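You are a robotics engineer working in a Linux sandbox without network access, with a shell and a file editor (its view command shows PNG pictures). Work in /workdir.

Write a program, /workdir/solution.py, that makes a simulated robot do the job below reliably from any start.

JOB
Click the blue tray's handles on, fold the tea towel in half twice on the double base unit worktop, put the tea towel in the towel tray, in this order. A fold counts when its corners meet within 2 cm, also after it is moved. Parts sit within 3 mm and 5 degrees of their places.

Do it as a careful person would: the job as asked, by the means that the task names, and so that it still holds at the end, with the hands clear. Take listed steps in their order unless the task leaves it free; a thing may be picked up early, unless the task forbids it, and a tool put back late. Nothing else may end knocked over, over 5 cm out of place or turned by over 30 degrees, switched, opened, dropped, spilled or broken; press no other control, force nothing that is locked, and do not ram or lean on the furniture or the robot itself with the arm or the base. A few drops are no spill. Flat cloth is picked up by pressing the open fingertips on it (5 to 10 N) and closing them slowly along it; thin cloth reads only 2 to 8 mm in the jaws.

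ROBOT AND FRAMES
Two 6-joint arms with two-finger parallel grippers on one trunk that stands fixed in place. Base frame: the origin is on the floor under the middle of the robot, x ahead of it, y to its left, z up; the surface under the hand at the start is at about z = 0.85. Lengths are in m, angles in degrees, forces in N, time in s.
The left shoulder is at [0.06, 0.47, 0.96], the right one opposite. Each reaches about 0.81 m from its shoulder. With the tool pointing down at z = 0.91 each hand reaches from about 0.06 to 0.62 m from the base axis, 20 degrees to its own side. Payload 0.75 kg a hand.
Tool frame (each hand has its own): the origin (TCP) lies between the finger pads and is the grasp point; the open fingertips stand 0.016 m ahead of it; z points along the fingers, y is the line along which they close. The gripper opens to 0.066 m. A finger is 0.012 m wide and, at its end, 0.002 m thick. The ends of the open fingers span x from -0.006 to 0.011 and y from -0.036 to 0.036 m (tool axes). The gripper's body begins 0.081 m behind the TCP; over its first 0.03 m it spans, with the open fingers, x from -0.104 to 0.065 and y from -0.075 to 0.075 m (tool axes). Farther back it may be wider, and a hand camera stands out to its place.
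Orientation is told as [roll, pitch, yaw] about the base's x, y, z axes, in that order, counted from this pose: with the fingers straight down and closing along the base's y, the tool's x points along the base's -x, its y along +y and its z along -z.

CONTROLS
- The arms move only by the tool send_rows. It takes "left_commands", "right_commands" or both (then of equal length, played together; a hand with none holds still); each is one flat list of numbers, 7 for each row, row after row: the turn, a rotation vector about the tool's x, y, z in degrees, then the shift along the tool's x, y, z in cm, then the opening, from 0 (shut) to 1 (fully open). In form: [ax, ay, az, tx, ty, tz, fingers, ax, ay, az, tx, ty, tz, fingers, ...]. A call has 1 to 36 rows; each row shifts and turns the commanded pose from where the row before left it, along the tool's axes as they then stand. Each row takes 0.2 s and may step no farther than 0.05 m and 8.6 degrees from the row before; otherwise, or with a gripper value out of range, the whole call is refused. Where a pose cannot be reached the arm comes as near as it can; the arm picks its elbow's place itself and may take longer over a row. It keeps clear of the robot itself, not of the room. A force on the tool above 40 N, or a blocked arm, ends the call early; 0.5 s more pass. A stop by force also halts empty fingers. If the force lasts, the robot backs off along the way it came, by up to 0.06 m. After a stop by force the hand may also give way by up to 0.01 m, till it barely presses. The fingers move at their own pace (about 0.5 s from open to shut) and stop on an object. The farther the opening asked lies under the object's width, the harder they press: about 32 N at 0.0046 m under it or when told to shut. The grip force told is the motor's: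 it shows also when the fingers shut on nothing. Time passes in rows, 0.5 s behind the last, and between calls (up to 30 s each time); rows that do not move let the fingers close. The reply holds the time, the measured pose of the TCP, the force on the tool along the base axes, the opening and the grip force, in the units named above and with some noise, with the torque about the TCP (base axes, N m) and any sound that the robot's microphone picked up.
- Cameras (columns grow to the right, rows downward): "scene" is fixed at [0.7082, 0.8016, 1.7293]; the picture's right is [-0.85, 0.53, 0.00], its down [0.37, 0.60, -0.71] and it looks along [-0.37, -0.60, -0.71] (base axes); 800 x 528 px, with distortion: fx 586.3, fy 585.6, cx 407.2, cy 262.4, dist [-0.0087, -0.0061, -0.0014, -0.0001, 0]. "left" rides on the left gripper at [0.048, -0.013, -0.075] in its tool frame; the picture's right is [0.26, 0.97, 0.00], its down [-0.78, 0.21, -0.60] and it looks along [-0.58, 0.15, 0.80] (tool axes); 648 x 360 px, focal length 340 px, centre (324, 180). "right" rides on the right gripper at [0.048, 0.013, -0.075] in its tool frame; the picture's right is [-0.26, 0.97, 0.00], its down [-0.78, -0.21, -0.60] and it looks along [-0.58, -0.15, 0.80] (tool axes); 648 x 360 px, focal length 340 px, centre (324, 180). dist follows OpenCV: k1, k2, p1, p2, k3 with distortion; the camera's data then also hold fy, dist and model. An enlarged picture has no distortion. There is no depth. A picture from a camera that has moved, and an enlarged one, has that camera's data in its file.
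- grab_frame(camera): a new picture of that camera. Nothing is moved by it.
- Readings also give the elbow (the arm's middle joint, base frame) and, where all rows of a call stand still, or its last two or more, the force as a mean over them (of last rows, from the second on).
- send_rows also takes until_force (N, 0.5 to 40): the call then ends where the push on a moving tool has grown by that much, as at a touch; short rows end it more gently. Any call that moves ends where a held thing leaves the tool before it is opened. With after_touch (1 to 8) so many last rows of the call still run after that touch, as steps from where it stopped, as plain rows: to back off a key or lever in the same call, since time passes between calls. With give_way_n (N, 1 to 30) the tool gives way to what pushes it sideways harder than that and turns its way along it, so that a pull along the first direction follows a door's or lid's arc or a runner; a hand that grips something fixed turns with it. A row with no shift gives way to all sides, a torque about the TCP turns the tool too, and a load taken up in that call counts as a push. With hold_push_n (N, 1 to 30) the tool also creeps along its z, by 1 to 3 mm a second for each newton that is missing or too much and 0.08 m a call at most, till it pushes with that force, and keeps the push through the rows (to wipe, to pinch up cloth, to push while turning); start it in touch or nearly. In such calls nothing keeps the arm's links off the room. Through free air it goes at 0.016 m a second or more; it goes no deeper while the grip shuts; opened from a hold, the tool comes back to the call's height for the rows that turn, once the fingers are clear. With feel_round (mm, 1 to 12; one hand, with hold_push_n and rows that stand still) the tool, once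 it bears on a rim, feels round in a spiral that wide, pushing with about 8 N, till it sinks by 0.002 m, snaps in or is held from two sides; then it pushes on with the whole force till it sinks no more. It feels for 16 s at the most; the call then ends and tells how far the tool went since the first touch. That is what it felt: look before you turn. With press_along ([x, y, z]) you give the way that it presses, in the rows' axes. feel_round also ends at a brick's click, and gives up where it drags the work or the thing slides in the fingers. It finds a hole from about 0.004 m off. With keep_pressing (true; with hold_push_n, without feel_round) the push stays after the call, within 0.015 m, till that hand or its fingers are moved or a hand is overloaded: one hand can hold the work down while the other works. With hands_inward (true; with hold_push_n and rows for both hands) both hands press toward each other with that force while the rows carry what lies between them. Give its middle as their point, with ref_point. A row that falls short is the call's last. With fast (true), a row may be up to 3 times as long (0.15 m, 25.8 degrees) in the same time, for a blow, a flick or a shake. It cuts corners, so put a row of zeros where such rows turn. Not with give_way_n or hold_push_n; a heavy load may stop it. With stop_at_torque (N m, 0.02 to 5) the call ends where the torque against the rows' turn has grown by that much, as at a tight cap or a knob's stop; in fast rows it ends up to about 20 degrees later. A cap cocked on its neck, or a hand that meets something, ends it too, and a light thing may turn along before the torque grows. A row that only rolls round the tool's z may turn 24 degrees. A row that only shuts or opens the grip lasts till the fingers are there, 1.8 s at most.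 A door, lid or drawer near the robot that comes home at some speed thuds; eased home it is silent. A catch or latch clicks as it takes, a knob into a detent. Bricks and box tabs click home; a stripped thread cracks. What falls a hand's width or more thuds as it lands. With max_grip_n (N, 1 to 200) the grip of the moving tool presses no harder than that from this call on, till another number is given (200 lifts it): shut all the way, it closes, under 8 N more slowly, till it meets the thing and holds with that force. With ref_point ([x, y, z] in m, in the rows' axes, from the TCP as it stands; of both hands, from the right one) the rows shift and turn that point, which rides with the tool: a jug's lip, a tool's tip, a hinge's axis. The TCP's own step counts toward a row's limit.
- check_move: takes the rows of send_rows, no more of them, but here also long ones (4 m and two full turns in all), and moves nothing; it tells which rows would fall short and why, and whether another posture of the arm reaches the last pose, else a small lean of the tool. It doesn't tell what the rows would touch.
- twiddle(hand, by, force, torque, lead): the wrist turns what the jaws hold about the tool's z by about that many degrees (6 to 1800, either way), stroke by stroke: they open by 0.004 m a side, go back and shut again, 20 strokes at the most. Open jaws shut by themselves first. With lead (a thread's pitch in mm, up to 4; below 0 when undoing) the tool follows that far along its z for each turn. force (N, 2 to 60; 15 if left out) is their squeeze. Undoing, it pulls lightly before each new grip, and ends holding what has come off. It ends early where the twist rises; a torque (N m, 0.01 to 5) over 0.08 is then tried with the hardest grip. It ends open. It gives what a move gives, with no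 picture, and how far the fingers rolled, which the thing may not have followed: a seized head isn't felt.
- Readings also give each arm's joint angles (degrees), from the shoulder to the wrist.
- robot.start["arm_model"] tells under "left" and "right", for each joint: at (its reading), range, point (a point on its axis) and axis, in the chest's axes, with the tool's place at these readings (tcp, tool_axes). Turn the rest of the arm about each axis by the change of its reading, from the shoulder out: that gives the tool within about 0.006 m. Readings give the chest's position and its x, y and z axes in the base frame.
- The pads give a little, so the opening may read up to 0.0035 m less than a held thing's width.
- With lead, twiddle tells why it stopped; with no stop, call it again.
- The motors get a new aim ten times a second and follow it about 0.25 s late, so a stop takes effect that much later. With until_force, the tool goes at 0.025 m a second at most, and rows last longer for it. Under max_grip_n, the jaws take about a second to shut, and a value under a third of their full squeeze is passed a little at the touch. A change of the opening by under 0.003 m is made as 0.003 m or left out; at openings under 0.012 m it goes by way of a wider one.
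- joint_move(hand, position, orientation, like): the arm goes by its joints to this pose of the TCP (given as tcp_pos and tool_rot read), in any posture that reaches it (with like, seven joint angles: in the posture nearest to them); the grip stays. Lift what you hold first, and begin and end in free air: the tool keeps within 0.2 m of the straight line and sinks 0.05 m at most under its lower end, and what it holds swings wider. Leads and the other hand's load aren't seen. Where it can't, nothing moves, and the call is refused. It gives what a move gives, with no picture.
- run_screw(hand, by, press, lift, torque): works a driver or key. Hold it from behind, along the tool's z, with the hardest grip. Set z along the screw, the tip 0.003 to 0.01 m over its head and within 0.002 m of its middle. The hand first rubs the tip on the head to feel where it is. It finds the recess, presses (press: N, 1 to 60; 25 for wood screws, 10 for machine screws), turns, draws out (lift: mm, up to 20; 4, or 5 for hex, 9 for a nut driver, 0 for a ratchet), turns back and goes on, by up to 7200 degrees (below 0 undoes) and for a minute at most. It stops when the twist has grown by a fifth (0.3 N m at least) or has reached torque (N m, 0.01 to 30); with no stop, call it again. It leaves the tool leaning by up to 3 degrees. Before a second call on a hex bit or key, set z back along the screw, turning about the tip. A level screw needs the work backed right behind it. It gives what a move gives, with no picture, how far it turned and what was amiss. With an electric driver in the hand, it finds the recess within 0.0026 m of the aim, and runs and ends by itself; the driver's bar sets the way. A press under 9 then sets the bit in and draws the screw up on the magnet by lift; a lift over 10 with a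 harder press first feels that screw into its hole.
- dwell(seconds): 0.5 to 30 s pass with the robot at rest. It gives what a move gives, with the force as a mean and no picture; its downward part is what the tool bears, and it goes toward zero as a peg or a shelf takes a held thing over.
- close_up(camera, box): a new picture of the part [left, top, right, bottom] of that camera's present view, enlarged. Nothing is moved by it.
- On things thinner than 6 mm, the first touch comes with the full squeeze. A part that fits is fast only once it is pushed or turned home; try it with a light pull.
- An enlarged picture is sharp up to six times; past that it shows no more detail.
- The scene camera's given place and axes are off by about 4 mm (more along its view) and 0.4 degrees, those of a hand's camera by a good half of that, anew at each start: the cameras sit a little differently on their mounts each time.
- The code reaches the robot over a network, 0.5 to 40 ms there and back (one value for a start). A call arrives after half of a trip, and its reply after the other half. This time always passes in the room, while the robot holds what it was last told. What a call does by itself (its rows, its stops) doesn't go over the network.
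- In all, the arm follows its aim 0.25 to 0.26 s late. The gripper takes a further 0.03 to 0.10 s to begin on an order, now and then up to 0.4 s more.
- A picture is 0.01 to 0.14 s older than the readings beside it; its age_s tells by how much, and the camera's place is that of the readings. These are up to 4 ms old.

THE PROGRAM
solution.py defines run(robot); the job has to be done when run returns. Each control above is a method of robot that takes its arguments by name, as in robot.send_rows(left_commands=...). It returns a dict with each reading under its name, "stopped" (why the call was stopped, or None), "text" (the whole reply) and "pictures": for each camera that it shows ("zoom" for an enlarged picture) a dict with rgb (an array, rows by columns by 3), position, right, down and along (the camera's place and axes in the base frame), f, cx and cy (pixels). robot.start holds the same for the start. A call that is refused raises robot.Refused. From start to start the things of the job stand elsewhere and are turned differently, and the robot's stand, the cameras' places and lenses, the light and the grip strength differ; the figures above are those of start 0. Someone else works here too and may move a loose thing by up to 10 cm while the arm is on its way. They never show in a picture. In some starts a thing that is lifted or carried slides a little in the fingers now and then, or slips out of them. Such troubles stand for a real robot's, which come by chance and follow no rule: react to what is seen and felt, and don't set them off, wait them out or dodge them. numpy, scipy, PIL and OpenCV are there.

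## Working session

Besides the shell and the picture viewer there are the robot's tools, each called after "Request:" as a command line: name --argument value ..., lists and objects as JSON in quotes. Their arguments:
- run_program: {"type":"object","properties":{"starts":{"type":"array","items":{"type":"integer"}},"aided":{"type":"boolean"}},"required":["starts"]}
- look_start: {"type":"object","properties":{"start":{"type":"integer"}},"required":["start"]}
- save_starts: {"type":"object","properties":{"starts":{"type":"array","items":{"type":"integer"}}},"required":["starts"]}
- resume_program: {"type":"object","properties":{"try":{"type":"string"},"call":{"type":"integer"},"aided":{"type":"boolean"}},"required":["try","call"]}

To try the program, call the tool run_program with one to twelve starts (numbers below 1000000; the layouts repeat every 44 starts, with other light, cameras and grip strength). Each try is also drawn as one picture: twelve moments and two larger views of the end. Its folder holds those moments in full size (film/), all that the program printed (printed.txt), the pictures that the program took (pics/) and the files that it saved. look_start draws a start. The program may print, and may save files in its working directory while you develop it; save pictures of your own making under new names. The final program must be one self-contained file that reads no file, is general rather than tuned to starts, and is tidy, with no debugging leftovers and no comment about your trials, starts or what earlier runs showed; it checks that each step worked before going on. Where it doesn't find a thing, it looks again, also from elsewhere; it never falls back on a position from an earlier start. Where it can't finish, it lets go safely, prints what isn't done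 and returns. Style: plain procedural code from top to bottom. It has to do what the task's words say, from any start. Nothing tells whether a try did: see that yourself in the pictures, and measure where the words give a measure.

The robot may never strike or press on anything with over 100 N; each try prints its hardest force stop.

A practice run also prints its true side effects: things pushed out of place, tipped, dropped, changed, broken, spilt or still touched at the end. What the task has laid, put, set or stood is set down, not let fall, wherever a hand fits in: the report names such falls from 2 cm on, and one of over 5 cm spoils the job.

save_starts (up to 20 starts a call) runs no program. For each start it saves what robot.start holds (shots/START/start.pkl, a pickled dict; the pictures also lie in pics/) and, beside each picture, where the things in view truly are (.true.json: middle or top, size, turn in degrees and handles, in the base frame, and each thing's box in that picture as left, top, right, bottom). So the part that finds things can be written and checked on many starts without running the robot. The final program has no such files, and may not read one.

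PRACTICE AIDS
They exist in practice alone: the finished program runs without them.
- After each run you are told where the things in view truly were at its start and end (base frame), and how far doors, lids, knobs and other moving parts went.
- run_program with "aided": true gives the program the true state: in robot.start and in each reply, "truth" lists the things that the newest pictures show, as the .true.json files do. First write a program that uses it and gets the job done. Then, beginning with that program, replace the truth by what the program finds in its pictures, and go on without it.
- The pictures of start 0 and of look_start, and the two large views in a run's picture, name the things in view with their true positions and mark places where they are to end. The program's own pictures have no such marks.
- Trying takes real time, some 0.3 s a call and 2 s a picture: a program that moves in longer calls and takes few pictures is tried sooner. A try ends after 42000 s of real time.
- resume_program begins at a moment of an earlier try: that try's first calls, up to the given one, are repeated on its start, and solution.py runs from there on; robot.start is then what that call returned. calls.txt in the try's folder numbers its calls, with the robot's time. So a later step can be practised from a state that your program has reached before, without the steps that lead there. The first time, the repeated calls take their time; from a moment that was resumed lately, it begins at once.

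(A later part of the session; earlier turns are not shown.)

```bash
cd /workdir && cat src/b_see.py src/bb_find.py
```

```text
# ---------------------------------------------------------------- pictures

def eye(picture):
    return np.array(picture['position']), Rot.from_matrix(np.transpose([picture['right'], picture['down'], picture['along']])).as_matrix()


def project(picture, points, camera):
    d = (np.asarray(points) - camera[0]) @ camera[1]
    return d[..., :2] / np.maximum(d[..., 2:], 1e-3) * picture['f'] + [picture['cx'] - 0.5, picture['cy'] - 0.5]


def rays(picture, pixels):
    return np.c_[(pixels + 0.5 - [picture['cx'], picture['cy']]) / picture['f'], np.ones(len(pixels))]


def hand_view(robot, hand):
    reply = robot.grab_frame(camera=hand)
    keep(TAG[0], reply, hand)  #DEV
    return reply['pictures'][hand], within(pose(hand), mount[hand])


def scene_view(robot, middle, radius):
    """An enlarged picture of what lies within the radius."""
    whole = robot.start['pictures']['scene']
    height, breadth = whole['rgb'].shape[:2]
    ring = project(whole, [flat(middle) + radius * way(a) + z * UP for a in range(0, 360, 30) for z in (0, 0.04)], eye(whole))
    box = np.clip([ring.min(0), ring.max(0)], [[0, 0], [40, 40]], [[breadth - 40, height - 40], [breadth, height]])
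    reply = robot.close_up(camera='scene', box=[int(v) for v in box.ravel()])
    keep(TAG[0], reply, 'zoom')  #DEV
    return reply['pictures']['zoom'], eye(reply['pictures']['zoom'])


def view_from_above(robot, hand, middle):
    yaw = heading(middle - SHOULDER[hand])
    move(robot, {hand: reaching(hand, flat(middle) - 0.17 * way(yaw) + 0.21 * UP, lean(yaw, -12))})
    return hand_view(robot, hand)


def colours(picture):
    """How blue each pixel is beside the picture's white, and how light."""
    rgb = cv2.GaussianBlur(picture['rgb'].astype(np.float32), (0, 0), 0.8)
    blue, light = (rgb[..., 2] - rgb[..., 0]) / (rgb[..., 2] + rgb[..., 0] + 30), rgb.max(2)
    pale = (light > 60) & (np.abs(blue) < 0.15)
    return blue - (np.median(blue[pale]) if pale.any() else 0), light


def finger_mount(hand, pictures):
    """The hand camera's pose on the tool, corrected by where it sees the open fingertips."""
    light = cv2.GaussianBlur(np.max([picture['rgb'].max(2) for picture in pictures], 0), (0, 0), 0.7)
    (place, axes), ends, seen = mount[hand], [], []
    for y, pointing in ((-SIDE[hand] * JAW / 2, [SIDE[hand], -1]), (SIDE[hand] * JAW / 2, [-0.2 * SIDE[hand], -1])):
        ends.append([FINGER_EDGE, y, TIP[2]])
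        left, top = np.int32(project(pictures[0], ends[-1], mount[hand])) - 45
        window = light[top:top + 90, left:left + 90]
        dark = np.argwhere(window <= np.mean(np.percentile(window, [5, 60])))[:, ::-1]
        seen.append(dark[np.argsort(dark @ pointing)[-2:]].mean(0) + [left, top])
    fit = least_squares(lambda shift: np.r_[(project(pictures[0], ends, (place + shift / 1000, axes)) - seen).ravel(), shift / 4], np.zeros(3))
    return (place + fit.x / 1000, axes) if fit.cost < 25 else (place, axes)


# ---------------------------------------------------------------- seeing the towel
# A layer is the pose of the towel's flat cut, mirrored where the cloth is folded over.
# In the cut, x runs from the near to the far edge and y from the right to the left edge.

NEAR_LEFT, NEAR_RIGHT, FAR_RIGHT, FAR_LEFT = CORNERS = np.array([[-0.15, 0.19], [-0.15, -0.1735], [0.15, -0.19], [0.15, 0.1735]])
BOWS = CubicSpline(np.linspace(0, 1, 11), np.transpose([
    [0, 0, 11, 21, 18, 14, 14, 13, 3, -4, 0], [0, 8, 11, 12, 19, 22, 14, 3, 1, 4, 0],
    [0, -7, -12, -12, -10, -10, -14, -18, -16, -9, 0], [0, 1, 3, -1, -8, -14, -12, -6, -1, 0, 0]]) / 1000)
STRIPES = [(u - 0.0152, u + 0.0152, 0, 1) for u in (0.087, 0.147, 0.856, 0.916)] + [(0, 1, v - 0.0075, v + 0.0075) for v in (0.093, 0.911)]
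GRAIN, SPAN = 0.0005, 0.3
PLY = 0.002
MIDDLE, STRIP_MIDDLE = np.zeros(2), np.array([-0.1, 0])


def cloth(u, v):
    """The cut's point at u (0 left to 1 right) and v (0 near to 1 far)."""
    u, v = np.broadcast_arrays(u, v)
    plain = np.stack([(1 - u) * (1 - v), u * (1 - v), u * v, (1 - u) * v], -1) @ CORNERS
    return plain + np.stack([(1 - v) * BOWS(u)[..., 0] + v * BOWS(u)[..., 1], (1 - u) * BOWS(v)[..., 2] + u * BOWS(v)[..., 3]], -1)


def border(u0, u1, v0, v1):
    u, v = np.linspace(u0, u1, 40), np.linspace(v0, v1, 40)
    return np.vstack([cloth(u, v0), cloth(u1, v), cloth(u[::-1], v1), cloth(u0, v[::-1])])


def stripe_map():
    """For each spot of the cut its distance from the blue stripes, below 0 within them."""
    size = int(2 * SPAN / GRAIN)
    blue = np.zeros((size, size), np.uint8)
    for stripe in STRIPES:
        cv2.fillPoly(blue, [np.int32(np.round((border(*stripe)[:, ::-1] + SPAN) / GRAIN * 16))], 1, shift=4)
    signed = cv2.distanceTransform(1 - blue, cv2.DIST_L2, 5) - cv2.distanceTransform(blue, cv2.DIST_L2, 5)
    return cv2.GaussianBlur(signed, (0, 0), 1) * GRAIN


PATTERN = stripe_map()


def off_stripes(spots, order=1):
    return map_coordinates(PATTERN, np.moveaxis((spots + SPAN) / GRAIN, -1, 0), order=order, mode='nearest')


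def on(layer, spots):
    """Where spots of the cut lie in the room."""
    return layer[0] + np.asarray(spots) @ layer[1][:, :2].T


def spot_of(layer, point):
    return (point - layer[0]) @ layer[1][:, :2]


def stripe_marks(picture):
    """Pixels within blue, pixels that are pale, and pixels on a border of blue to pale with the way that it runs."""
    blue, light = colours(picture)
    peak = cv2.dilate(blue * (light > 30), np.ones((9, 9)))
    level = np.minimum(peak / 2, 0.16)
    is_blue = np.uint8((blue > level) & (peak > 0.11) & (light > 30))
    pale = np.uint8((blue < 0.07) & (light > 48)) > is_blue
    ring = np.ones((3, 3), np.uint8)
    rim = (is_blue > cv2.erode(is_blue, ring)) & (cv2.dilate(np.uint8(pale), ring, iterations=3) > 0) & (cv2.dilate(np.uint8(light < 40), ring, iterations=2) == 0)
    rows, columns = np.nonzero(rim)
    slope = np.stack(np.gradient(blue)[::-1], -1)[rows, columns]
    steep = np.maximum(np.linalg.norm(slope, axis=1, keepdims=True), 0.005)
    edge = np.c_[columns, rows] - slope / steep * np.clip((blue - level)[rows, columns, None] / steep, -1, 1)
    return np.argwhere(is_blue)[:, ::-1], np.argwhere(pale[::2, ::2])[:, ::-1] * 2, np.c_[edge, slope[:, ::-1] * [-1, 1] / steep]


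def match_stripes(picture, camera, layer, pivot, shown, spread):
    """Shift and turn the camera about the pivot, by about the spread, till the stripes fit the layer.

    shown tells which spots of the cut to go by. Gives the camera's pose and the share of the stripes' borders that fits."""
    riding = relative((pivot, np.eye(3)), camera)

    def moved(change):
        return within(twisted((pivot, np.eye(3)), change * spread), riding)

    def spots(pixels, change):
        p, R = relative(layer, moved(change))
        d = rays(picture, pixels[:, :2]) @ R.T
        return p[:2] + d[:, :2] * (p[2] / np.maximum(-d[:, 2], 0.02))[:, None]

    def pick(pixels, change, margin, count):
        at = spots(pixels, change)
        pixels = pixels[shown(at) & (np.abs(at) < CORNERS.max(0) + 0.025 + margin).all(1)]
        return pixels[::len(pixels) // count + 1]

    blue, pale, edge = stripe_marks(picture)
    wide = 2.5 * spread[0]
    blue, pale = pick(blue, np.zeros(6), wide / 2, 400), pick(pale, np.zeros(6), wide / 2, 700)
    if len(blue) < 30 or len(pale) < 30:
        return camera, 0.
    grid = np.linspace(-2.5, 2.5, 2 * int(wide / 0.004) + 3)
    shifts = np.stack(np.meshgrid(grid, grid), -1).reshape(-1, 2)
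    slid = (shifts * spread[:2] @ layer[1][:2, :2])[:, None]
    guesses = []
    for rise in (-1.4, -0.7, 0, 0.7, 1.4) if spread[2] > 0.0025 else (0,):
        for spin in np.linspace(-2, 2, 2 * int(spread[5] / 0.02) + 3):
            change = np.array([0, 0, rise, 0, 0, spin])
            cost = np.clip(off_stripes(spots(blue, change) + slid, 0) / 0.006, 0, 1).mean(1)
            cost += 3 * np.clip(-off_stripes(spots(pale, change) + slid, 0) / 0.003, 0, 1).mean(1)
            cost += 0.01 * ((shifts ** 2).sum(1) + change @ change)
            guesses.append((cost.min(), np.r_[shifts[cost.argmin()], change[2:]]))
    best = (-np.inf, camera, 0.)
    for _, change in sorted(guesses, key=lambda guess: guess[0])[:3]:
        for tolerance in (4, 2, 1):
            marks = pick(edge, change, 0, 700)
            if len(marks) < 40:
                break
            blur = 0.0008 + 2 * np.linalg.norm(spots(marks[:, :2] + [0, 1], change) - spots(marks, change), axis=1)
            run = spots(marks[:, :2] + marks[:, 2:], change) - spots(marks, change)
            outward = run[:, ::-1] * [1, -1] * np.linalg.det(layer[1]) / (np.linalg.norm(run, axis=1, keepdims=True) + 1e-9)

            def off(change):
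                return (off_stripes(spots(marks, change) + 0.0025 * outward) - 0.0025) / blur

            def misfit(change):
                miss = off(change) / tolerance
                return np.r_[np.sign(miss) * np.sqrt(np.log1p(miss ** 2) * 100 / len(marks)), change]

            change = least_squares(misfit, change, max_nfev=25).x
        else:
            share = np.mean(np.abs(off(change)) < 1.5)
            merit = share - 0.01 * change @ change - 3 * np.mean(off_stripes(spots(pale, change)) < -0.002)
            best = max(best, (merit, moved(change), share), key=lambda fit: fit[0])
    return best[1:]


def locate(view, layer, focus, shown, shift, spin, height=0.):
    """The layer, moved to where the view shows its stripes, and the share of them that fits."""
    picture, camera = view
    spread = np.array([shift, shift, height + 1e-5, 8 * height + 1e-5, 8 * height + 1e-5, np.radians(spin)])
    fitted, share = match_stripes(picture, camera, layer, on(layer, focus), shown, spread)
    seen = within(camera, relative(fitted, layer))
    axes = turn(UP, heading(seen[1][:, 0]) - heading(layer[1][:, 0])) @ layer[1]
    dev_draw(picture, fitted, layer, shown, share)  #DEV
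    return (on(seen, focus) - axes[:, :2] @ focus, axes), share


def around(focus, radius):
    return lambda spots: np.linalg.norm(spots - focus, axis=1) < radius


def everywhere(spots):
    return np.ones(len(spots), bool)


def near_half(spots):
    return spots[:, 0] < -0.02


def far_part(spots):
    return spots[:, 0] > -0.05


def left_end(spots):
    return around(NEAR_LEFT, 0.11)(spots) & near_half(spots)


def right_end(spots):
    return (spots[:, 1] < -0.06) & near_half(spots)


def top_quarter(spots):
    return (spots[:, 0] > 0.02) & (spots[:, 1] < -0.03)


# ---------------------------------------------------------------- finding things
# A thing's shape is a list of convex parts, each given by its corners; its origin is the middle of its foot.

def block(xs, ys, zs):
    return np.array([[x, y, z] for x in xs for y in ys for z in zs])


def tray_shape():
    corners = [[i * (0.1062 + 0.0115 * np.cos(t)), j * (0.0935 + 0.0115 * np.sin(t)), z]
               for i in (1, -1) for j in (1, -1) for t in np.linspace(0, np.pi / 2, 4) for z in (0.001, 0.0396)]
    ledge = block([0.1157, 0.1377], [-0.03, 0.03], [0.0285, LEDGE])
    tongue = np.vstack([block([0.1252, 0.1308], [-0.02, 0.02], [LEDGE, 0.049]), block([0.1267, 0.1293], [-0.0185, 0.0185], [TONGUE_TOP])])
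    return [np.array(corners)] + [part * [side, 1, 1] for side in (1, -1) for part in (ledge, tongue)]


def handle_shape():
    bend = [(0.0117 + 0.0093 * np.cos(t), 0.0329 + 0.0093 * np.sin(t), t) for t in np.linspace(0, np.pi / 2, 3)]
    half = [(0.021, 0.016, 0)] + bend
    t = np.linspace(0, 2 * np.pi, 12, endpoint=False)
    rings = [[0, y, z] + 0.0046 * np.c_[np.sin(t), np.cos(t) * np.cos(a), np.cos(t) * np.sin(a)]
             for y, z, a in half + [(-y, z, np.pi - a) for y, z, a in half[::-1]]]
    return [block([-0.01, 0.01], [-0.0265, 0.0265], [0, 0.016])] + [np.vstack(pair) for pair in zip(rings, rings[1:])]


def stripe_pieces():
    pieces = []
    for u0, u1, v0, v1 in STRIPES:
        u, v = (np.linspace(a, b, 11 if b - a == 1 else 2) for a, b in ((u0, u1), (v0, v1)))
        pieces += [cloth(*np.meshgrid(u[i:i + 2], v[j:j + 2])).reshape(4, 2) for i in range(len(u) - 1) for j in range(len(v) - 1)]
    return pieces


FLOOR, LEDGE, TONGUE_TOP, TONGUE_OUT = 0.004, 0.04, 0.052, 0.128
TRAY, HANDLE = tray_shape(), handle_shape()
CELL = 0.002
FINGER_ROW = 85


def shadow(points, place):
    """The spots of the worktop that the points hide from a camera at the place."""
    return place[:2] + (points - place)[:, :2] * (place[2] - TOP) / np.maximum(place[2] - points[:, 2:], 0.005)


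def placed(shape, frame):
    return [frame[0] + part @ frame[1].T for part in shape]


def from_above(view, values, middle, radius):
    """The picture's values on a grid of the worktop: rows go along x, columns along y."""
    steps = np.arange(-round(radius / CELL), round(radius / CELL) + 1) * CELL
    pixels = project(view[0], flat(middle) + np.stack(np.meshgrid(steps, steps, [0], indexing='ij'), -1)[:, :, 0], view[1])
    return cv2.remap(np.float32(values), np.float32(pixels), None, cv2.INTER_LINEAR)


def drawn(view, parts, middle, radius):
    """The cells of such a grid that the parts cover."""
    half = round(radius / CELL)
    cover = np.zeros((2 * half + 1,) * 2, np.float32)
    for part in parts:
        cells = (shadow(part, view[1][0]) - middle[:2])[:, ::-1] / CELL + half
        cv2.fillConvexPoly(cover, cv2.convexHull(np.int32(cells * 16)), 1, shift=4)
    return cover


def search(view, evidence, shape, size, middle, yaws):
    """The pose at which the shape covers the most evidence."""
    found = []
    for yaw in yaws:
        cover = drawn(view, placed(shape, (middle, turn(UP, yaw))), middle, size)
        score = cv2.filter2D(evidence, -1, cover, borderType=cv2.BORDER_CONSTANT)
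        cell = np.array(np.unravel_index(score.argmax(), score.shape))
        found.append((score.max(), (middle + np.r_[cell - len(score) // 2, 0] * CELL, turn(UP, yaw))))
    return max(found, key=lambda one: one[0])[1]


def outline(shape, frame, place, step):
    """Points of the shape's outline as seen from the place, and the way that it runs at each, in the shape's axes."""
    hulls, points, runs, owners = [], [], [], []
    for owner, part in enumerate(shape):
        spots = np.float32(shadow(frame[0] + part @ frame[1].T, place))
        order = cv2.convexHull(spots, returnPoints=False)[:, 0]
        hulls.append(spots[order])
        for a, b in zip(part[order], np.roll(part[order], -1, 0)):
            count = round(np.linalg.norm(b - a) / step)
            points += [a + (b - a) * (i + 0.5) / count for i in range(count)]
            runs += [b - a] * count
            owners += [owner] * count
    points, runs = np.array(points), np.array(runs)
    spots, free = shadow(frame[0] + points @ frame[1].T, place), np.ones(len(points), bool)
    for owner, hull in enumerate(hulls):
        side, off = np.roll(hull, -1, 0) - hull, spots[:, None] - hull
        free &= ((side[:, 0] * off[..., 1] - side[:, 1] * off[..., 0]).min(1) <= 0) | (np.array(owners) == owner)
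    return points[free], runs[free]


def evened(picture):
    """The picture's colours, scaled so that the deep blue in it is of a set lightness."""
    rgb = cv2.GaussianBlur(np.float32(picture['rgb']), (0, 0), 0.7)
    deep = rgb[..., 2][rgb[..., 2] > 2 * rgb[..., 0] + 12]
    return rgb * 130 / np.median(deep) if len(deep) > 500 else rgb


def borders(rgb, pixels, normals, reach, blue_inside):
    """How far along each outward normal the nearest border between deep blue and grey lies, or nan."""
    steps = np.arange(-reach - 3, reach + 3.1, 0.5)
    lines = cv2.remap(rgb, np.float32(pixels[:, None] + steps[:, None] * normals[:, None]), None, cv2.INTER_LINEAR, borderMode=cv2.BORDER_REPLICATE)
    blue = (lines[..., 2] - lines[..., 0]) / (lines[..., 2] + lines[..., 0] + 25)
    inner, outer = np.s_[:, :-12], np.s_[:, 12:]
    deep, grey = (inner, outer) if blue_inside else (outer, inner)
    change = np.linalg.norm(lines[:, 2:] - lines[:, :-2], axis=2)
    before, here, after = change[:, 4:-6], change[:, 5:-5], change[:, 6:-4]
    no_finger = (lines.max(2)[grey] > 45) | (pixels[:, 1:] < FINGER_ROW)
    fits = (blue[deep] > 0.25) & (blue[deep] - blue[grey] > 0.14) & no_finger & (here >= before) & (here > after) & (here > 5)
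    merit = fits * np.sqrt(here) * np.exp(-0.5 * (steps[6:-6] / reach) ** 2)
    offsets = steps[6:-6] + 0.25 * (before - after) / np.minimum(before - 2 * here + after, -1e-6)
    return np.where(fits.any(1), offsets[np.arange(len(pixels)), merit.argmax(1)], np.nan)


def fit_outline(view, shape, frame, spread, pivot=np.zeros(3)):
    """Shift and turn the frame about its pivot, by about the spread, till the shape's outline fits the picture.

    Gives the frame and the share of the outline in view that fits."""
    picture, camera = view
    rgb = evened(picture)
    scale = picture['f'] / np.linalg.norm(frame[0] + frame[1] @ pivot - camera[0])

    def moved(change):
        R = Rot.from_rotvec(change[3:] * spread[3:]).as_matrix()
        return within(frame, (change[:3] * spread[:3] + pivot - R @ pivot, R))

    def seen(points, change):
        return project(picture, placed([points], moved(change))[0], camera)

    change = np.zeros(6)
    for reach in np.geomspace(max(4, 2.5 * spread[:3].max() * scale), 3, 6).round():
        points, runs = outline(shape, moved(change), camera[0], 0.003 if shape is TRAY else 0.0015)
        pixels = seen(points, change)
        inside = ((pixels > 4) & (pixels < np.array(rgb.shape[1::-1]) - 5)).all(1)
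        if shape is TRAY:
            inside &= points[:, 2] > 0.025  # lower down, the steel mirrors the blue
        if inside.sum() < 15:
            return frame, 0.
        points, pixels = points[inside], pixels[inside]
        normals = (seen(points + 0.01 * runs[inside], change) - pixels)[:, ::-1] * [-1, 1]
        normals /= np.linalg.norm(normals, axis=1, keepdims=True) + 1e-12
        offsets = borders(rgb, pixels, normals, reach, shape is TRAY)
        found = np.isfinite(offsets)

        def off(change):
            return (((seen(points, change) - pixels) * normals).sum(1) - offsets)[found]

        def misfit(change):
            miss = off(change) / max(0.7, reach / 5)
            return np.r_[np.sign(miss) * np.sqrt(np.log1p(miss ** 2) * 0.5), change]

        change = least_squares(misfit, change, max_nfev=15).x
    share = np.sum(np.abs(off(change)) < (3 if shape is TRAY else 1.5)) / len(points)
    dev_outline(view, shape, moved(change), (pixels + offsets[:, None] * normals)[found], share)  #DEV
    return moved(change), share


def spread_of(shift, spin, height=1e-6, tilt=1e-4):
    return np.r_[shift, shift, height, np.radians([tilt, tilt, spin])]


def blue_or_grey(view, middle, radius):
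    """From above: 1 where the picture is deep blue, -1 where it is grey, 0 where it is too dark to tell."""
    blue, light = colours(view[0])
    return from_above(view, np.clip((blue - 0.24) / 0.08, -1, 1) * (light > 25), middle, radius)


def spot_layer(view, layer, focus, shown):
    """A rough place for the shown part of the layer, searched for in a wide ring about its last place."""
    blue, light = colours(view[0])
    middle = on(layer, focus)
    stripes = from_above(view, np.clip(blue, 0, 0.3) * (light > 30), middle, 0.42)
    stripes = cv2.morphologyEx(stripes, cv2.MORPH_TOPHAT, np.ones((9, 9)))
    shape = [on(layer, piece) - middle for piece in stripe_pieces() if shown(piece).all()]
    found = search(view, stripes - cv2.GaussianBlur(stripes, (0, 0), 6), shape, 0.25, middle, range(-45, 46, 3))
    return within(found, (layer[0] - middle, layer[1]))


def find_layer(robot, layer, focus, shown, radius):
    """The layer as it lies now and the view that shows it, or two Nones.

    It is looked for where it is expected, then all around, then with the hand cameras."""
    middle, best = on(layer, focus), (0.6, None, None)
    for look in ('here', 'around') + HANDS:
        guess = layer
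        if look != 'here':
            view = scene_view(robot, middle, 0.42) if look == 'around' else view_from_above(robot, look, middle)
            guess = spot_layer(view, layer, focus, shown)
        if look in HANDS:
            park(robot)
        else:
            view = scene_view(robot, on(guess, focus), radius)
        seen, share = locate(view, guess, focus, shown, 0.01, 5)
        log('   find', look, round(share, 2), mm(on(seen, focus) - middle))  #DEV
        if np.linalg.norm(on(seen, focus) - on(guess, focus)) < 0.02:
            best = max(best, (share, seen, view), key=lambda fit: fit[0])
        if best[0] > (0.72 if look == 'here' else 0.65):
            break
    return best[1:]


def still_there(robot, layer, focus, shown):
    seen, share = locate(scene_view(robot, on(layer, focus), 0.25), layer, focus, shown, 0.004, 1.5)
    log('   still', round(share, 2), mm(on(seen, focus) - on(layer, focus)))  #DEV
    return share > 0.5 and np.linalg.norm(on(seen, focus) - on(layer, focus)) < 0.008


def tray_in(robot, last, view=None):
    """The tray as this view or else the scene camera shows it, and the view; or two Nones. In doubt, it is where it was last seen."""
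    def merit(fit):
        tray, share = fit
        blue = blue_or_grey(view, tray[0], 0.2)[drawn(view, placed(TRAY, tray), tray[0], 0.2) > 0].mean()
        return share + blue + (0.15 if last and np.linalg.norm(tray[0] - last[0]) < 0.006 else 0)

    middle, radius = np.array([0.42, -0.3, TOP]), 0.38
    wide = view or scene_view(robot, middle, radius)
    place, axes = search(wide, np.maximum(blue_or_grey(wide, middle, radius), -0.3), TRAY, 0.22, middle, range(0, 180, 4))
    view = view or scene_view(robot, place, 0.2)
    guesses = [(place + shift * unit(place - view[1][0]), turn(UP, spin) @ axes) for spin in (0, 90) for shift in (0, 0.015, 0.03)]
    tray, share = max((fit_outline(view, TRAY, guess, spread_of(0.006, 3)) for guess in guesses + ([last] if last else [])), key=merit)
    log('   tray', round(share, 2))  #DEV
    return (tray, view) if share > 0.4 else (None, None)


def find_tray(robot, last=None):
    tray, view = tray_in(robot, last)
    for y in (-0.25, -0.45):
        if tray is None:
            tray, view = tray_in(robot, last, view_from_above(robot, 'right', np.array([0.44, y, TOP])))
    return tray, view


def seats(tray):
    return [within(tray, (np.array([side * TONGUE_OUT, 0, LEDGE]), np.eye(3))) for side in (1, -1)]


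def loose_handle(view, tray):
    """A handle that stands in the tray, or None."""
    def cover(shape, frame):
        return drawn(view, placed(shape, frame), tray[0], 0.22)

    inside = cover([block([-0.112, 0.112], [-0.099, 0.099], [LEDGE])], tray) > sum(cover(HANDLE, seat) for seat in seats(tray))
    light = from_above(view, evened(view[0]).max(2), tray[0], 0.22) > 85
    evidence = np.float32(np.where(inside, np.minimum(-blue_or_grey(view, tray[0], 0.22), light), -0.5))
    for _ in range(3):
        handle, share = fit_outline(view, HANDLE, search(view, evidence, HANDLE, 0.08, tray[0] + FLOOR * UP, range(0, 180, 6)), spread_of(0.003, 5))
        log('   handle', round(share, 2))  #DEV
        if share > 0.45:
            return handle
        evidence[cover(HANDLE, handle) > 0] = -1
    return None
```

```bash
cd /workdir && cat src/c_fold.py
```

```text
# ---------------------------------------------------------------- calibration

# How the cloth is taken at the worktop's edge: each hand's tilt, the roll, the lower fingertip's way (ahead of and above the edge),
# and that fingertip's place and the roll at which the jaws shut. The folded towel is gripped bent up as far as it will be when it
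# is laid down, since its layers shift on one another with the bend.
FIRST = {'left': -15, 'right': 10}, 42, [(-0.037, 0.012), (-0.035, -0.018), (-0.026, -0.028), (-0.01, -0.028), (-0.005, -0.007)], (-0.002, 0.01, 42)
SECOND = {'left': 34, 'right': 33}, 38, [(-0.033, 0.012), (-0.031, -0.018), (-0.02, -0.024), (-0.009, -0.024), (-0.004, -0.008)], (-0.002, 0.01, 38)
THIRD = {'right': 7}, 44, [(-0.046, 0.012), (-0.044, -0.018), (-0.028, -0.031), (-0.011, -0.031), (-0.007, -0.006), (-0.002, 0.01)], (0., 0.012, 32)
NEAREST = 0.212


def side_on(hand, tilt, roll, yaw=0):
    """Tool axes with the jaws along the heading yaw, the fingers tilted inward and rolled forward."""
    return turn(UP, yaw) @ turn(Y, -roll) @ lean(-90 * SIDE[hand], tilt)


def calibrate(robot, towel):
    """Learn the arms' flaws from how the hand cameras see the flat towel. Tells whether they saw enough."""
    def over(x, y, z, tilts, roll):
        return {hand: (*reaching(hand, flat(towel[0]) + [x, y * SIDE[hand], z], side_on(hand, tilts[hand], roll)), 1.) for hand in HANDS}

    first, second = FIRST[0], {hand: 25 for hand in HANDS}
    start = {hand: (*reaching(hand, flat(towel[0]) + [-0.12, 0.13 * SIDE[hand], 0.14], lean(-40 * SIDE[hand], 0)), 1.) for hand in HANDS}
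    tour = [[start], [over(-0.13, 0.145, 0.09, first, 0)], [over(-0.17, 0.145, 0.13, first, 45), over(-0.17, 0.145, 0.065, first, 45)],
            [over(-0.17, 0.1, 0.065, second, 45)], [over(-0.14, 0.11, 0.16, second, 45), over(0, 0.145, 0.14, first, 0)],
            [over(0.07, 0.145, 0.06, first, 0)], [over(0.07, 0.085, 0.05, second, 0)]]
    looks, good = {hand: [] for hand in HANDS}, []
    flaws.update({hand: np.zeros(len(DOUBT)) for hand in HANDS})
    for legs in tour:
        move(robot, *legs)
        for hand in HANDS:
            looks[hand].append((hand_view(robot, hand)[0], reading(hand), forward(hand, joints(hand))[1]))
    weight = 1 / np.r_[[0.0015] * 3, np.radians([0.6] * 3)]
    for hand in HANDS:
        mount[hand] = finger_mount(hand, [picture for picture, _, _ in looks[hand]])
        for spread in ([0.012, 0.012, 0.007, 0.05, 0.05, 0.05], [0.004, 0.004, 0.003, 0.02, 0.02, 0.02]):
            A, b = [np.diag(1 / DOUBT)], [np.zeros(len(DOUBT))]
            for picture, read, J in looks[hand]:
                guess = twisted(read, effects(read, J) @ flaws[hand])
                camera, share = match_stripes(picture, within(guess, mount[hand]), towel, guess[0], everywhere, np.array(spread))
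                seen = twist(read, within(camera, inverse(mount[hand])))
                if share > 0.65:
                    A.append(effects(read, J) * weight[:, None])
                    b.append(seen * weight)
                    if spread[0] > 0.01:
                        flaws[hand] = np.linalg.lstsq(np.vstack(A), np.concatenate(b), rcond=None)[0]
            flaws[hand] = np.linalg.lstsq(np.vstack(A), np.concatenate(b), rcond=None)[0]
        wanted[hand] = pose(hand)
        good.append(len(A) - 1)
    log('cal', good)  #DEV
    return min(good) >= 4


def feel_edge(robot, y):
    """The x of the worktop's near edge, found by touching it with the right fingertips, or None."""
    def leg(x, z):
        return {'right': (*at_tip([x, y, TOP + z], side_on('right', 10, 38)), 0.)}

    move(robot, leg(NEAREST, 0.12), leg(NEAREST, 0.02))
    move(robot, leg(NEAREST, -0.01), leg(NEAREST + 0.008, -0.01), step=0.015)
    edge = None
    for x in np.arange(NEAREST + 0.02, 0.4, 0.012):
        move(robot, leg(x, -0.01), touching=True)
        if x - tip('right')[0] > 0.007:
            edge = tip('right')[0] + 0.0015
            break
    back = tip('right')[0] - 0.02
    move(robot, leg(back, -0.01), leg(back, 0.1), step=0.025)
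    return edge


def get_bearings(robot):
    """Find the towel, calibrate the arms by it and feel for the worktop's edge. Gives the towel and the edge's x, or two Nones."""
    towel = np.array([0.45, 0.05, TOP + PLY]), np.eye(3)
    for _ in range(3):
        towel = find_layer(robot, towel, MIDDLE, everywhere, 0.28)[0]
        if towel is None:
            break
        if 'truth' in state: DEV['offset'] = (towel[0] - true_layer(true_corners() - DEV.get('offset', 0))[0]) * [1, 1, 0]; log('offset', mm(DEV['offset']))  #DEV
        TAG[0] = 'cal'  #DEV
        edge = feel_edge(robot, towel[0][1] - 0.1) if calibrate(robot, towel) else None
        if 'truth' in state and edge: log('EDGE', mm(edge - truth('double base unit worktop')[0]['top'][0] + 0.35 - DEV['offset'][0]))  #DEV
        park(robot)
        TAG[0] = 'flat'  #DEV
        if edge is not None and still_there(robot, towel, MIDDLE, everywhere):
            return towel, edge
    return None, None


# ---------------------------------------------------------------- the tray's handles

def along(frame):
    """The heading of the tool that has its jaws across a handle or a tongue."""
    return wrap(heading(frame[1][:, 1]) - 30, 180) + 30


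def aligned(frame, R):
    """The frame, turned end for end if that brings it nearer to these axes."""
    return frame[0], frame[1] if frame[1][:, 1] @ R[:, 1] > 0 else frame[1] @ turn(UP, 180)


def holds_handle():
    return opening['right'] < 0.1 and 0.016 < width('right') < 0.023


def in_hand(view, held, shift):
    """The held handle's pose on the tool, as the view shows it where it can."""
    spread = np.r_[shift / 2, shift, shift, 8 * shift, 4 * shift, 4 * shift]
    handle, share = fit_outline(view, HANDLE, within(pose('right'), held), spread, 0.012 * UP)
    log('   held', round(share, 2), mm(relative(pose('right'), handle)[0] - held[0]), Rot.from_matrix(relative(pose('right'), handle)[1] @ held[1].T).as_rotvec(degrees=True).round(1))  #DEV
    return relative(pose('right'), handle) if share > 0.3 else held


def holding_at(place, axes, held):
    """The tool's pose that puts the held handle at the place, lined up with the axes."""
    return within(aligned((place, axes), pose('right')[1] @ held[1]), inverse(held))


def leave_handle(robot):
    here = pose('right')
    move(robot, {'right': here}, touching=True)
    jaws(robot, ['right'], 0.04)
    move(robot, {'right': (here[0] + 0.06 * UP, here[1])}, step=0.02)


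def pick_handle(robot, handle):
    """Take the handle by the long sides of its block. Gives its pose on the tool and where it stood, or two Nones."""
    def leg(back, z, gap):
        return {'right': (*at_tip(handle[0] - back * way(along(handle)) + z * UP, lean(along(handle), 0)), gap / JAW)}

    move(robot, leg(0.03, 0.14, JAW), leg(0.03, 0.075, JAW))
    TAG[0] = 'handle'; before = handle  #DEV
    handle, share = fit_outline(hand_view(robot, 'right'), HANDLE, handle, spread_of(0.008, 4, 0.002, 1))
    log('HANDLE', round(share, 2), 'vs scene', mm(handle[0] - before[0]), 'yaw %.1f' % wrap(along(handle) - along(before), 180))  #DEV
    if share < 0.6:
        return None, None
    move(robot, leg(0, 0.06, 0.042), leg(0, 0.03, 0.042), step=0.02)
    move(robot, leg(0, 0.007, 0.042), step=0.012)
    jaws(robot, ['right'], 0, 5, max_grip_n=200)
    show('gripped', ['right'])  #DEV
    place, axes = relative(pose('right'), handle)
    held = place * [1, 0, 1], aligned((place, DOWN @ turn(UP, 90)), axes)[1]
    if holds_handle():
        move(robot, shifted(['right'], 0.012 * UP), step=0.012)
    if not holds_handle():
        leave_handle(robot)
        return None, None
    TAG[0] = 'held'  #DEV
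    return in_hand(hand_view(robot, 'right'), held, 0.003), handle


def set_on_tongue(robot, held, tray, outward):
    """Carry the held handle to the tongue that lies in this direction and set it on. Gives the seat and the handle's pose on the tool, or two Nones."""
    def seat():
        return max(seats(tray), key=lambda seat: seat[0] @ outward)

    def leg(inward, back, z, force=0):
        place = seat()[0] + inward * unit(tray[0] - seat()[0]) - back * way(along(seat())) + z * UP
        return {'right': pressed('right', holding_at(place, seat()[1], held), -force * UP)}

    def height():
        return relative(seat(), within(pose('right'), held))[0][2]

    def look(shift):
        view = hand_view(robot, 'right')
        seen, share = fit_outline(view, TRAY, tray, spread_of(shift, 300 * shift, shift / 3, 100 * shift), relative(tray, seat())[0])
        log('TONGUE', round(share, 2), mm(relative(seat(), max(seats(seen), key=lambda seat: seat[0] @ outward))[0]), Rot.from_matrix(seen[1] @ tray[1].T).as_rotvec(degrees=True).round(1))  #DEV
        return seen, share, in_hand(view, held, 0.0015)

    move(robot, shifted(['right'], 0.03 * UP), step=0.02)
    for nudge in (0, 0, 0.002, -0.002):
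        move(robot, leg(0.04, 0.03, 0.018), step=0.02)
        TAG[0] = 'tongue'  #DEV
        seen, share, held = look(0.005)
        if not holds_handle():
            break
        if share < 0.2:
            tray = tray_in(robot, tray)[0] or tray
            continue
        tray = seen
        move(robot, leg(0, 0, 0.026), leg(0, 0, 0.016), step=0.015)
        TAG[0] = 'over'  #DEV
        tray, _, held = look(0.0015)
        move(robot, leg(nudge, 0, 0.024), leg(nudge, 0, 0.0145), step=0.012)
        move(robot, leg(nudge, 0, 0.005, 2), leg(0, 0, 0.002, 4), step=0.005, touching=True)
        log('   seat', np.round(1000 * relative(seat(), within(pose('right'), held))[0], 1), np.round(state['right_contact_force']).tolist())  #DEV
        if holds_handle() and height() < 0.007:
            move(robot, leg(0, 0, 0, 10), step=0.005, touching=True)
            log('   borne %.1f' % (1000 * height()))  #DEV
            if height() > -0.0045 or 'snap' in ' '.join(heard):
                return seat(), held
        move(robot, leg(0, 0, 0.024), step=0.012)
    return None, None


def press_home(robot, seat, held):
    """Press the held handle down till it snaps; if it doesn't, let it right itself and press on its block. Tells whether it snapped."""
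    def snapped(goal, forces):
        for force in forces:
            move(robot, {'right': pressed('right', goal, -force * UP)}, step=0.005, touching=True)
            jaws(robot, ['right'], opening['right'] * JAW, 1)
            log('   press', force, np.round(1000 * relative(seat, (tip('right'), np.eye(3)))[0], 1), np.round(state['right_contact_force']).tolist())  #DEV
            if 'snap' in ' '.join(heard):
                return True
        return False

    done = snapped(holding_at(*seat, held), (10, 18, 26, 33))
    if not done:
        R = lean(along(seat), 0)
        move(robot, {'right': pose('right')}, touching=True)
        jaws(robot, ['right'], 0.03)
        move(robot, {'right': at_tip(seat[0] + 0.026 * UP, R)}, step=0.012)
        jaws(robot, ['right'], 0.013)
        done = snapped(at_tip(seat[0] + 0.016 * UP, R), (8, 16, 25, 33))
    leave_handle(robot)
    return done


def find_handle(robot, last):
    """A handle that stands loose in the tray and the tray, or two Nones."""
    tray, view = find_tray(robot, last)
    handle = tray and loose_handle(view, tray)
    if tray and not handle:
        tray, view = tray_in(robot, tray, view_from_above(robot, 'right', tray[0]))
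        handle = tray and loose_handle(view, tray)
    log('TRAY', tray and (mm(tray[0]), round(heading(tray[1][:, 0]), 1)), handle and mm(handle[0]), [(t['centre'], t['yaw'], t['tilt']) for t in truth('towel tray') + truth('tray handle')])  #DEV
    return (handle, tray) if handle else (None, None)


def fit_handles(robot):
    """Click each handle onto a tongue of the tray. Gives the number that snapped on."""
    filled, snaps, tray = [], 0, None
    for _ in range(6):
        TAG[0] = 'tray'  #DEV
        handle, tray = find_handle(robot, tray)
        if handle is None:
            break
        free = [unit(seat[0] - tray[0]) for seat in seats(tray)]
        outward = max(free, key=lambda v: -v @ filled[0] if filled else v @ (handle[0] - tray[0]))
        held, stood = pick_handle(robot, handle)
        if held:
            heard.clear()
            seat, now_held = set_on_tongue(robot, held, (tray[0] + (stood[0] - handle[0]) * [1, 1, 0], tray[1]), outward)
            if seat:
                snaps += press_home(robot, seat, now_held)
                filled.append(outward)
            else:
                if holds_handle():
                    move(robot, *[{'right': holding_at(stood[0] + z * UP, stood[1], held)} for z in (0.055, 0.01, 0)], step=0.015)
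                leave_handle(robot)
        park(robot)
        if len(filled) == 2:
            break
    log('SNAPS', snaps, dev_tray(robot, tray) if tray else '')  #DEV
    return snaps
```

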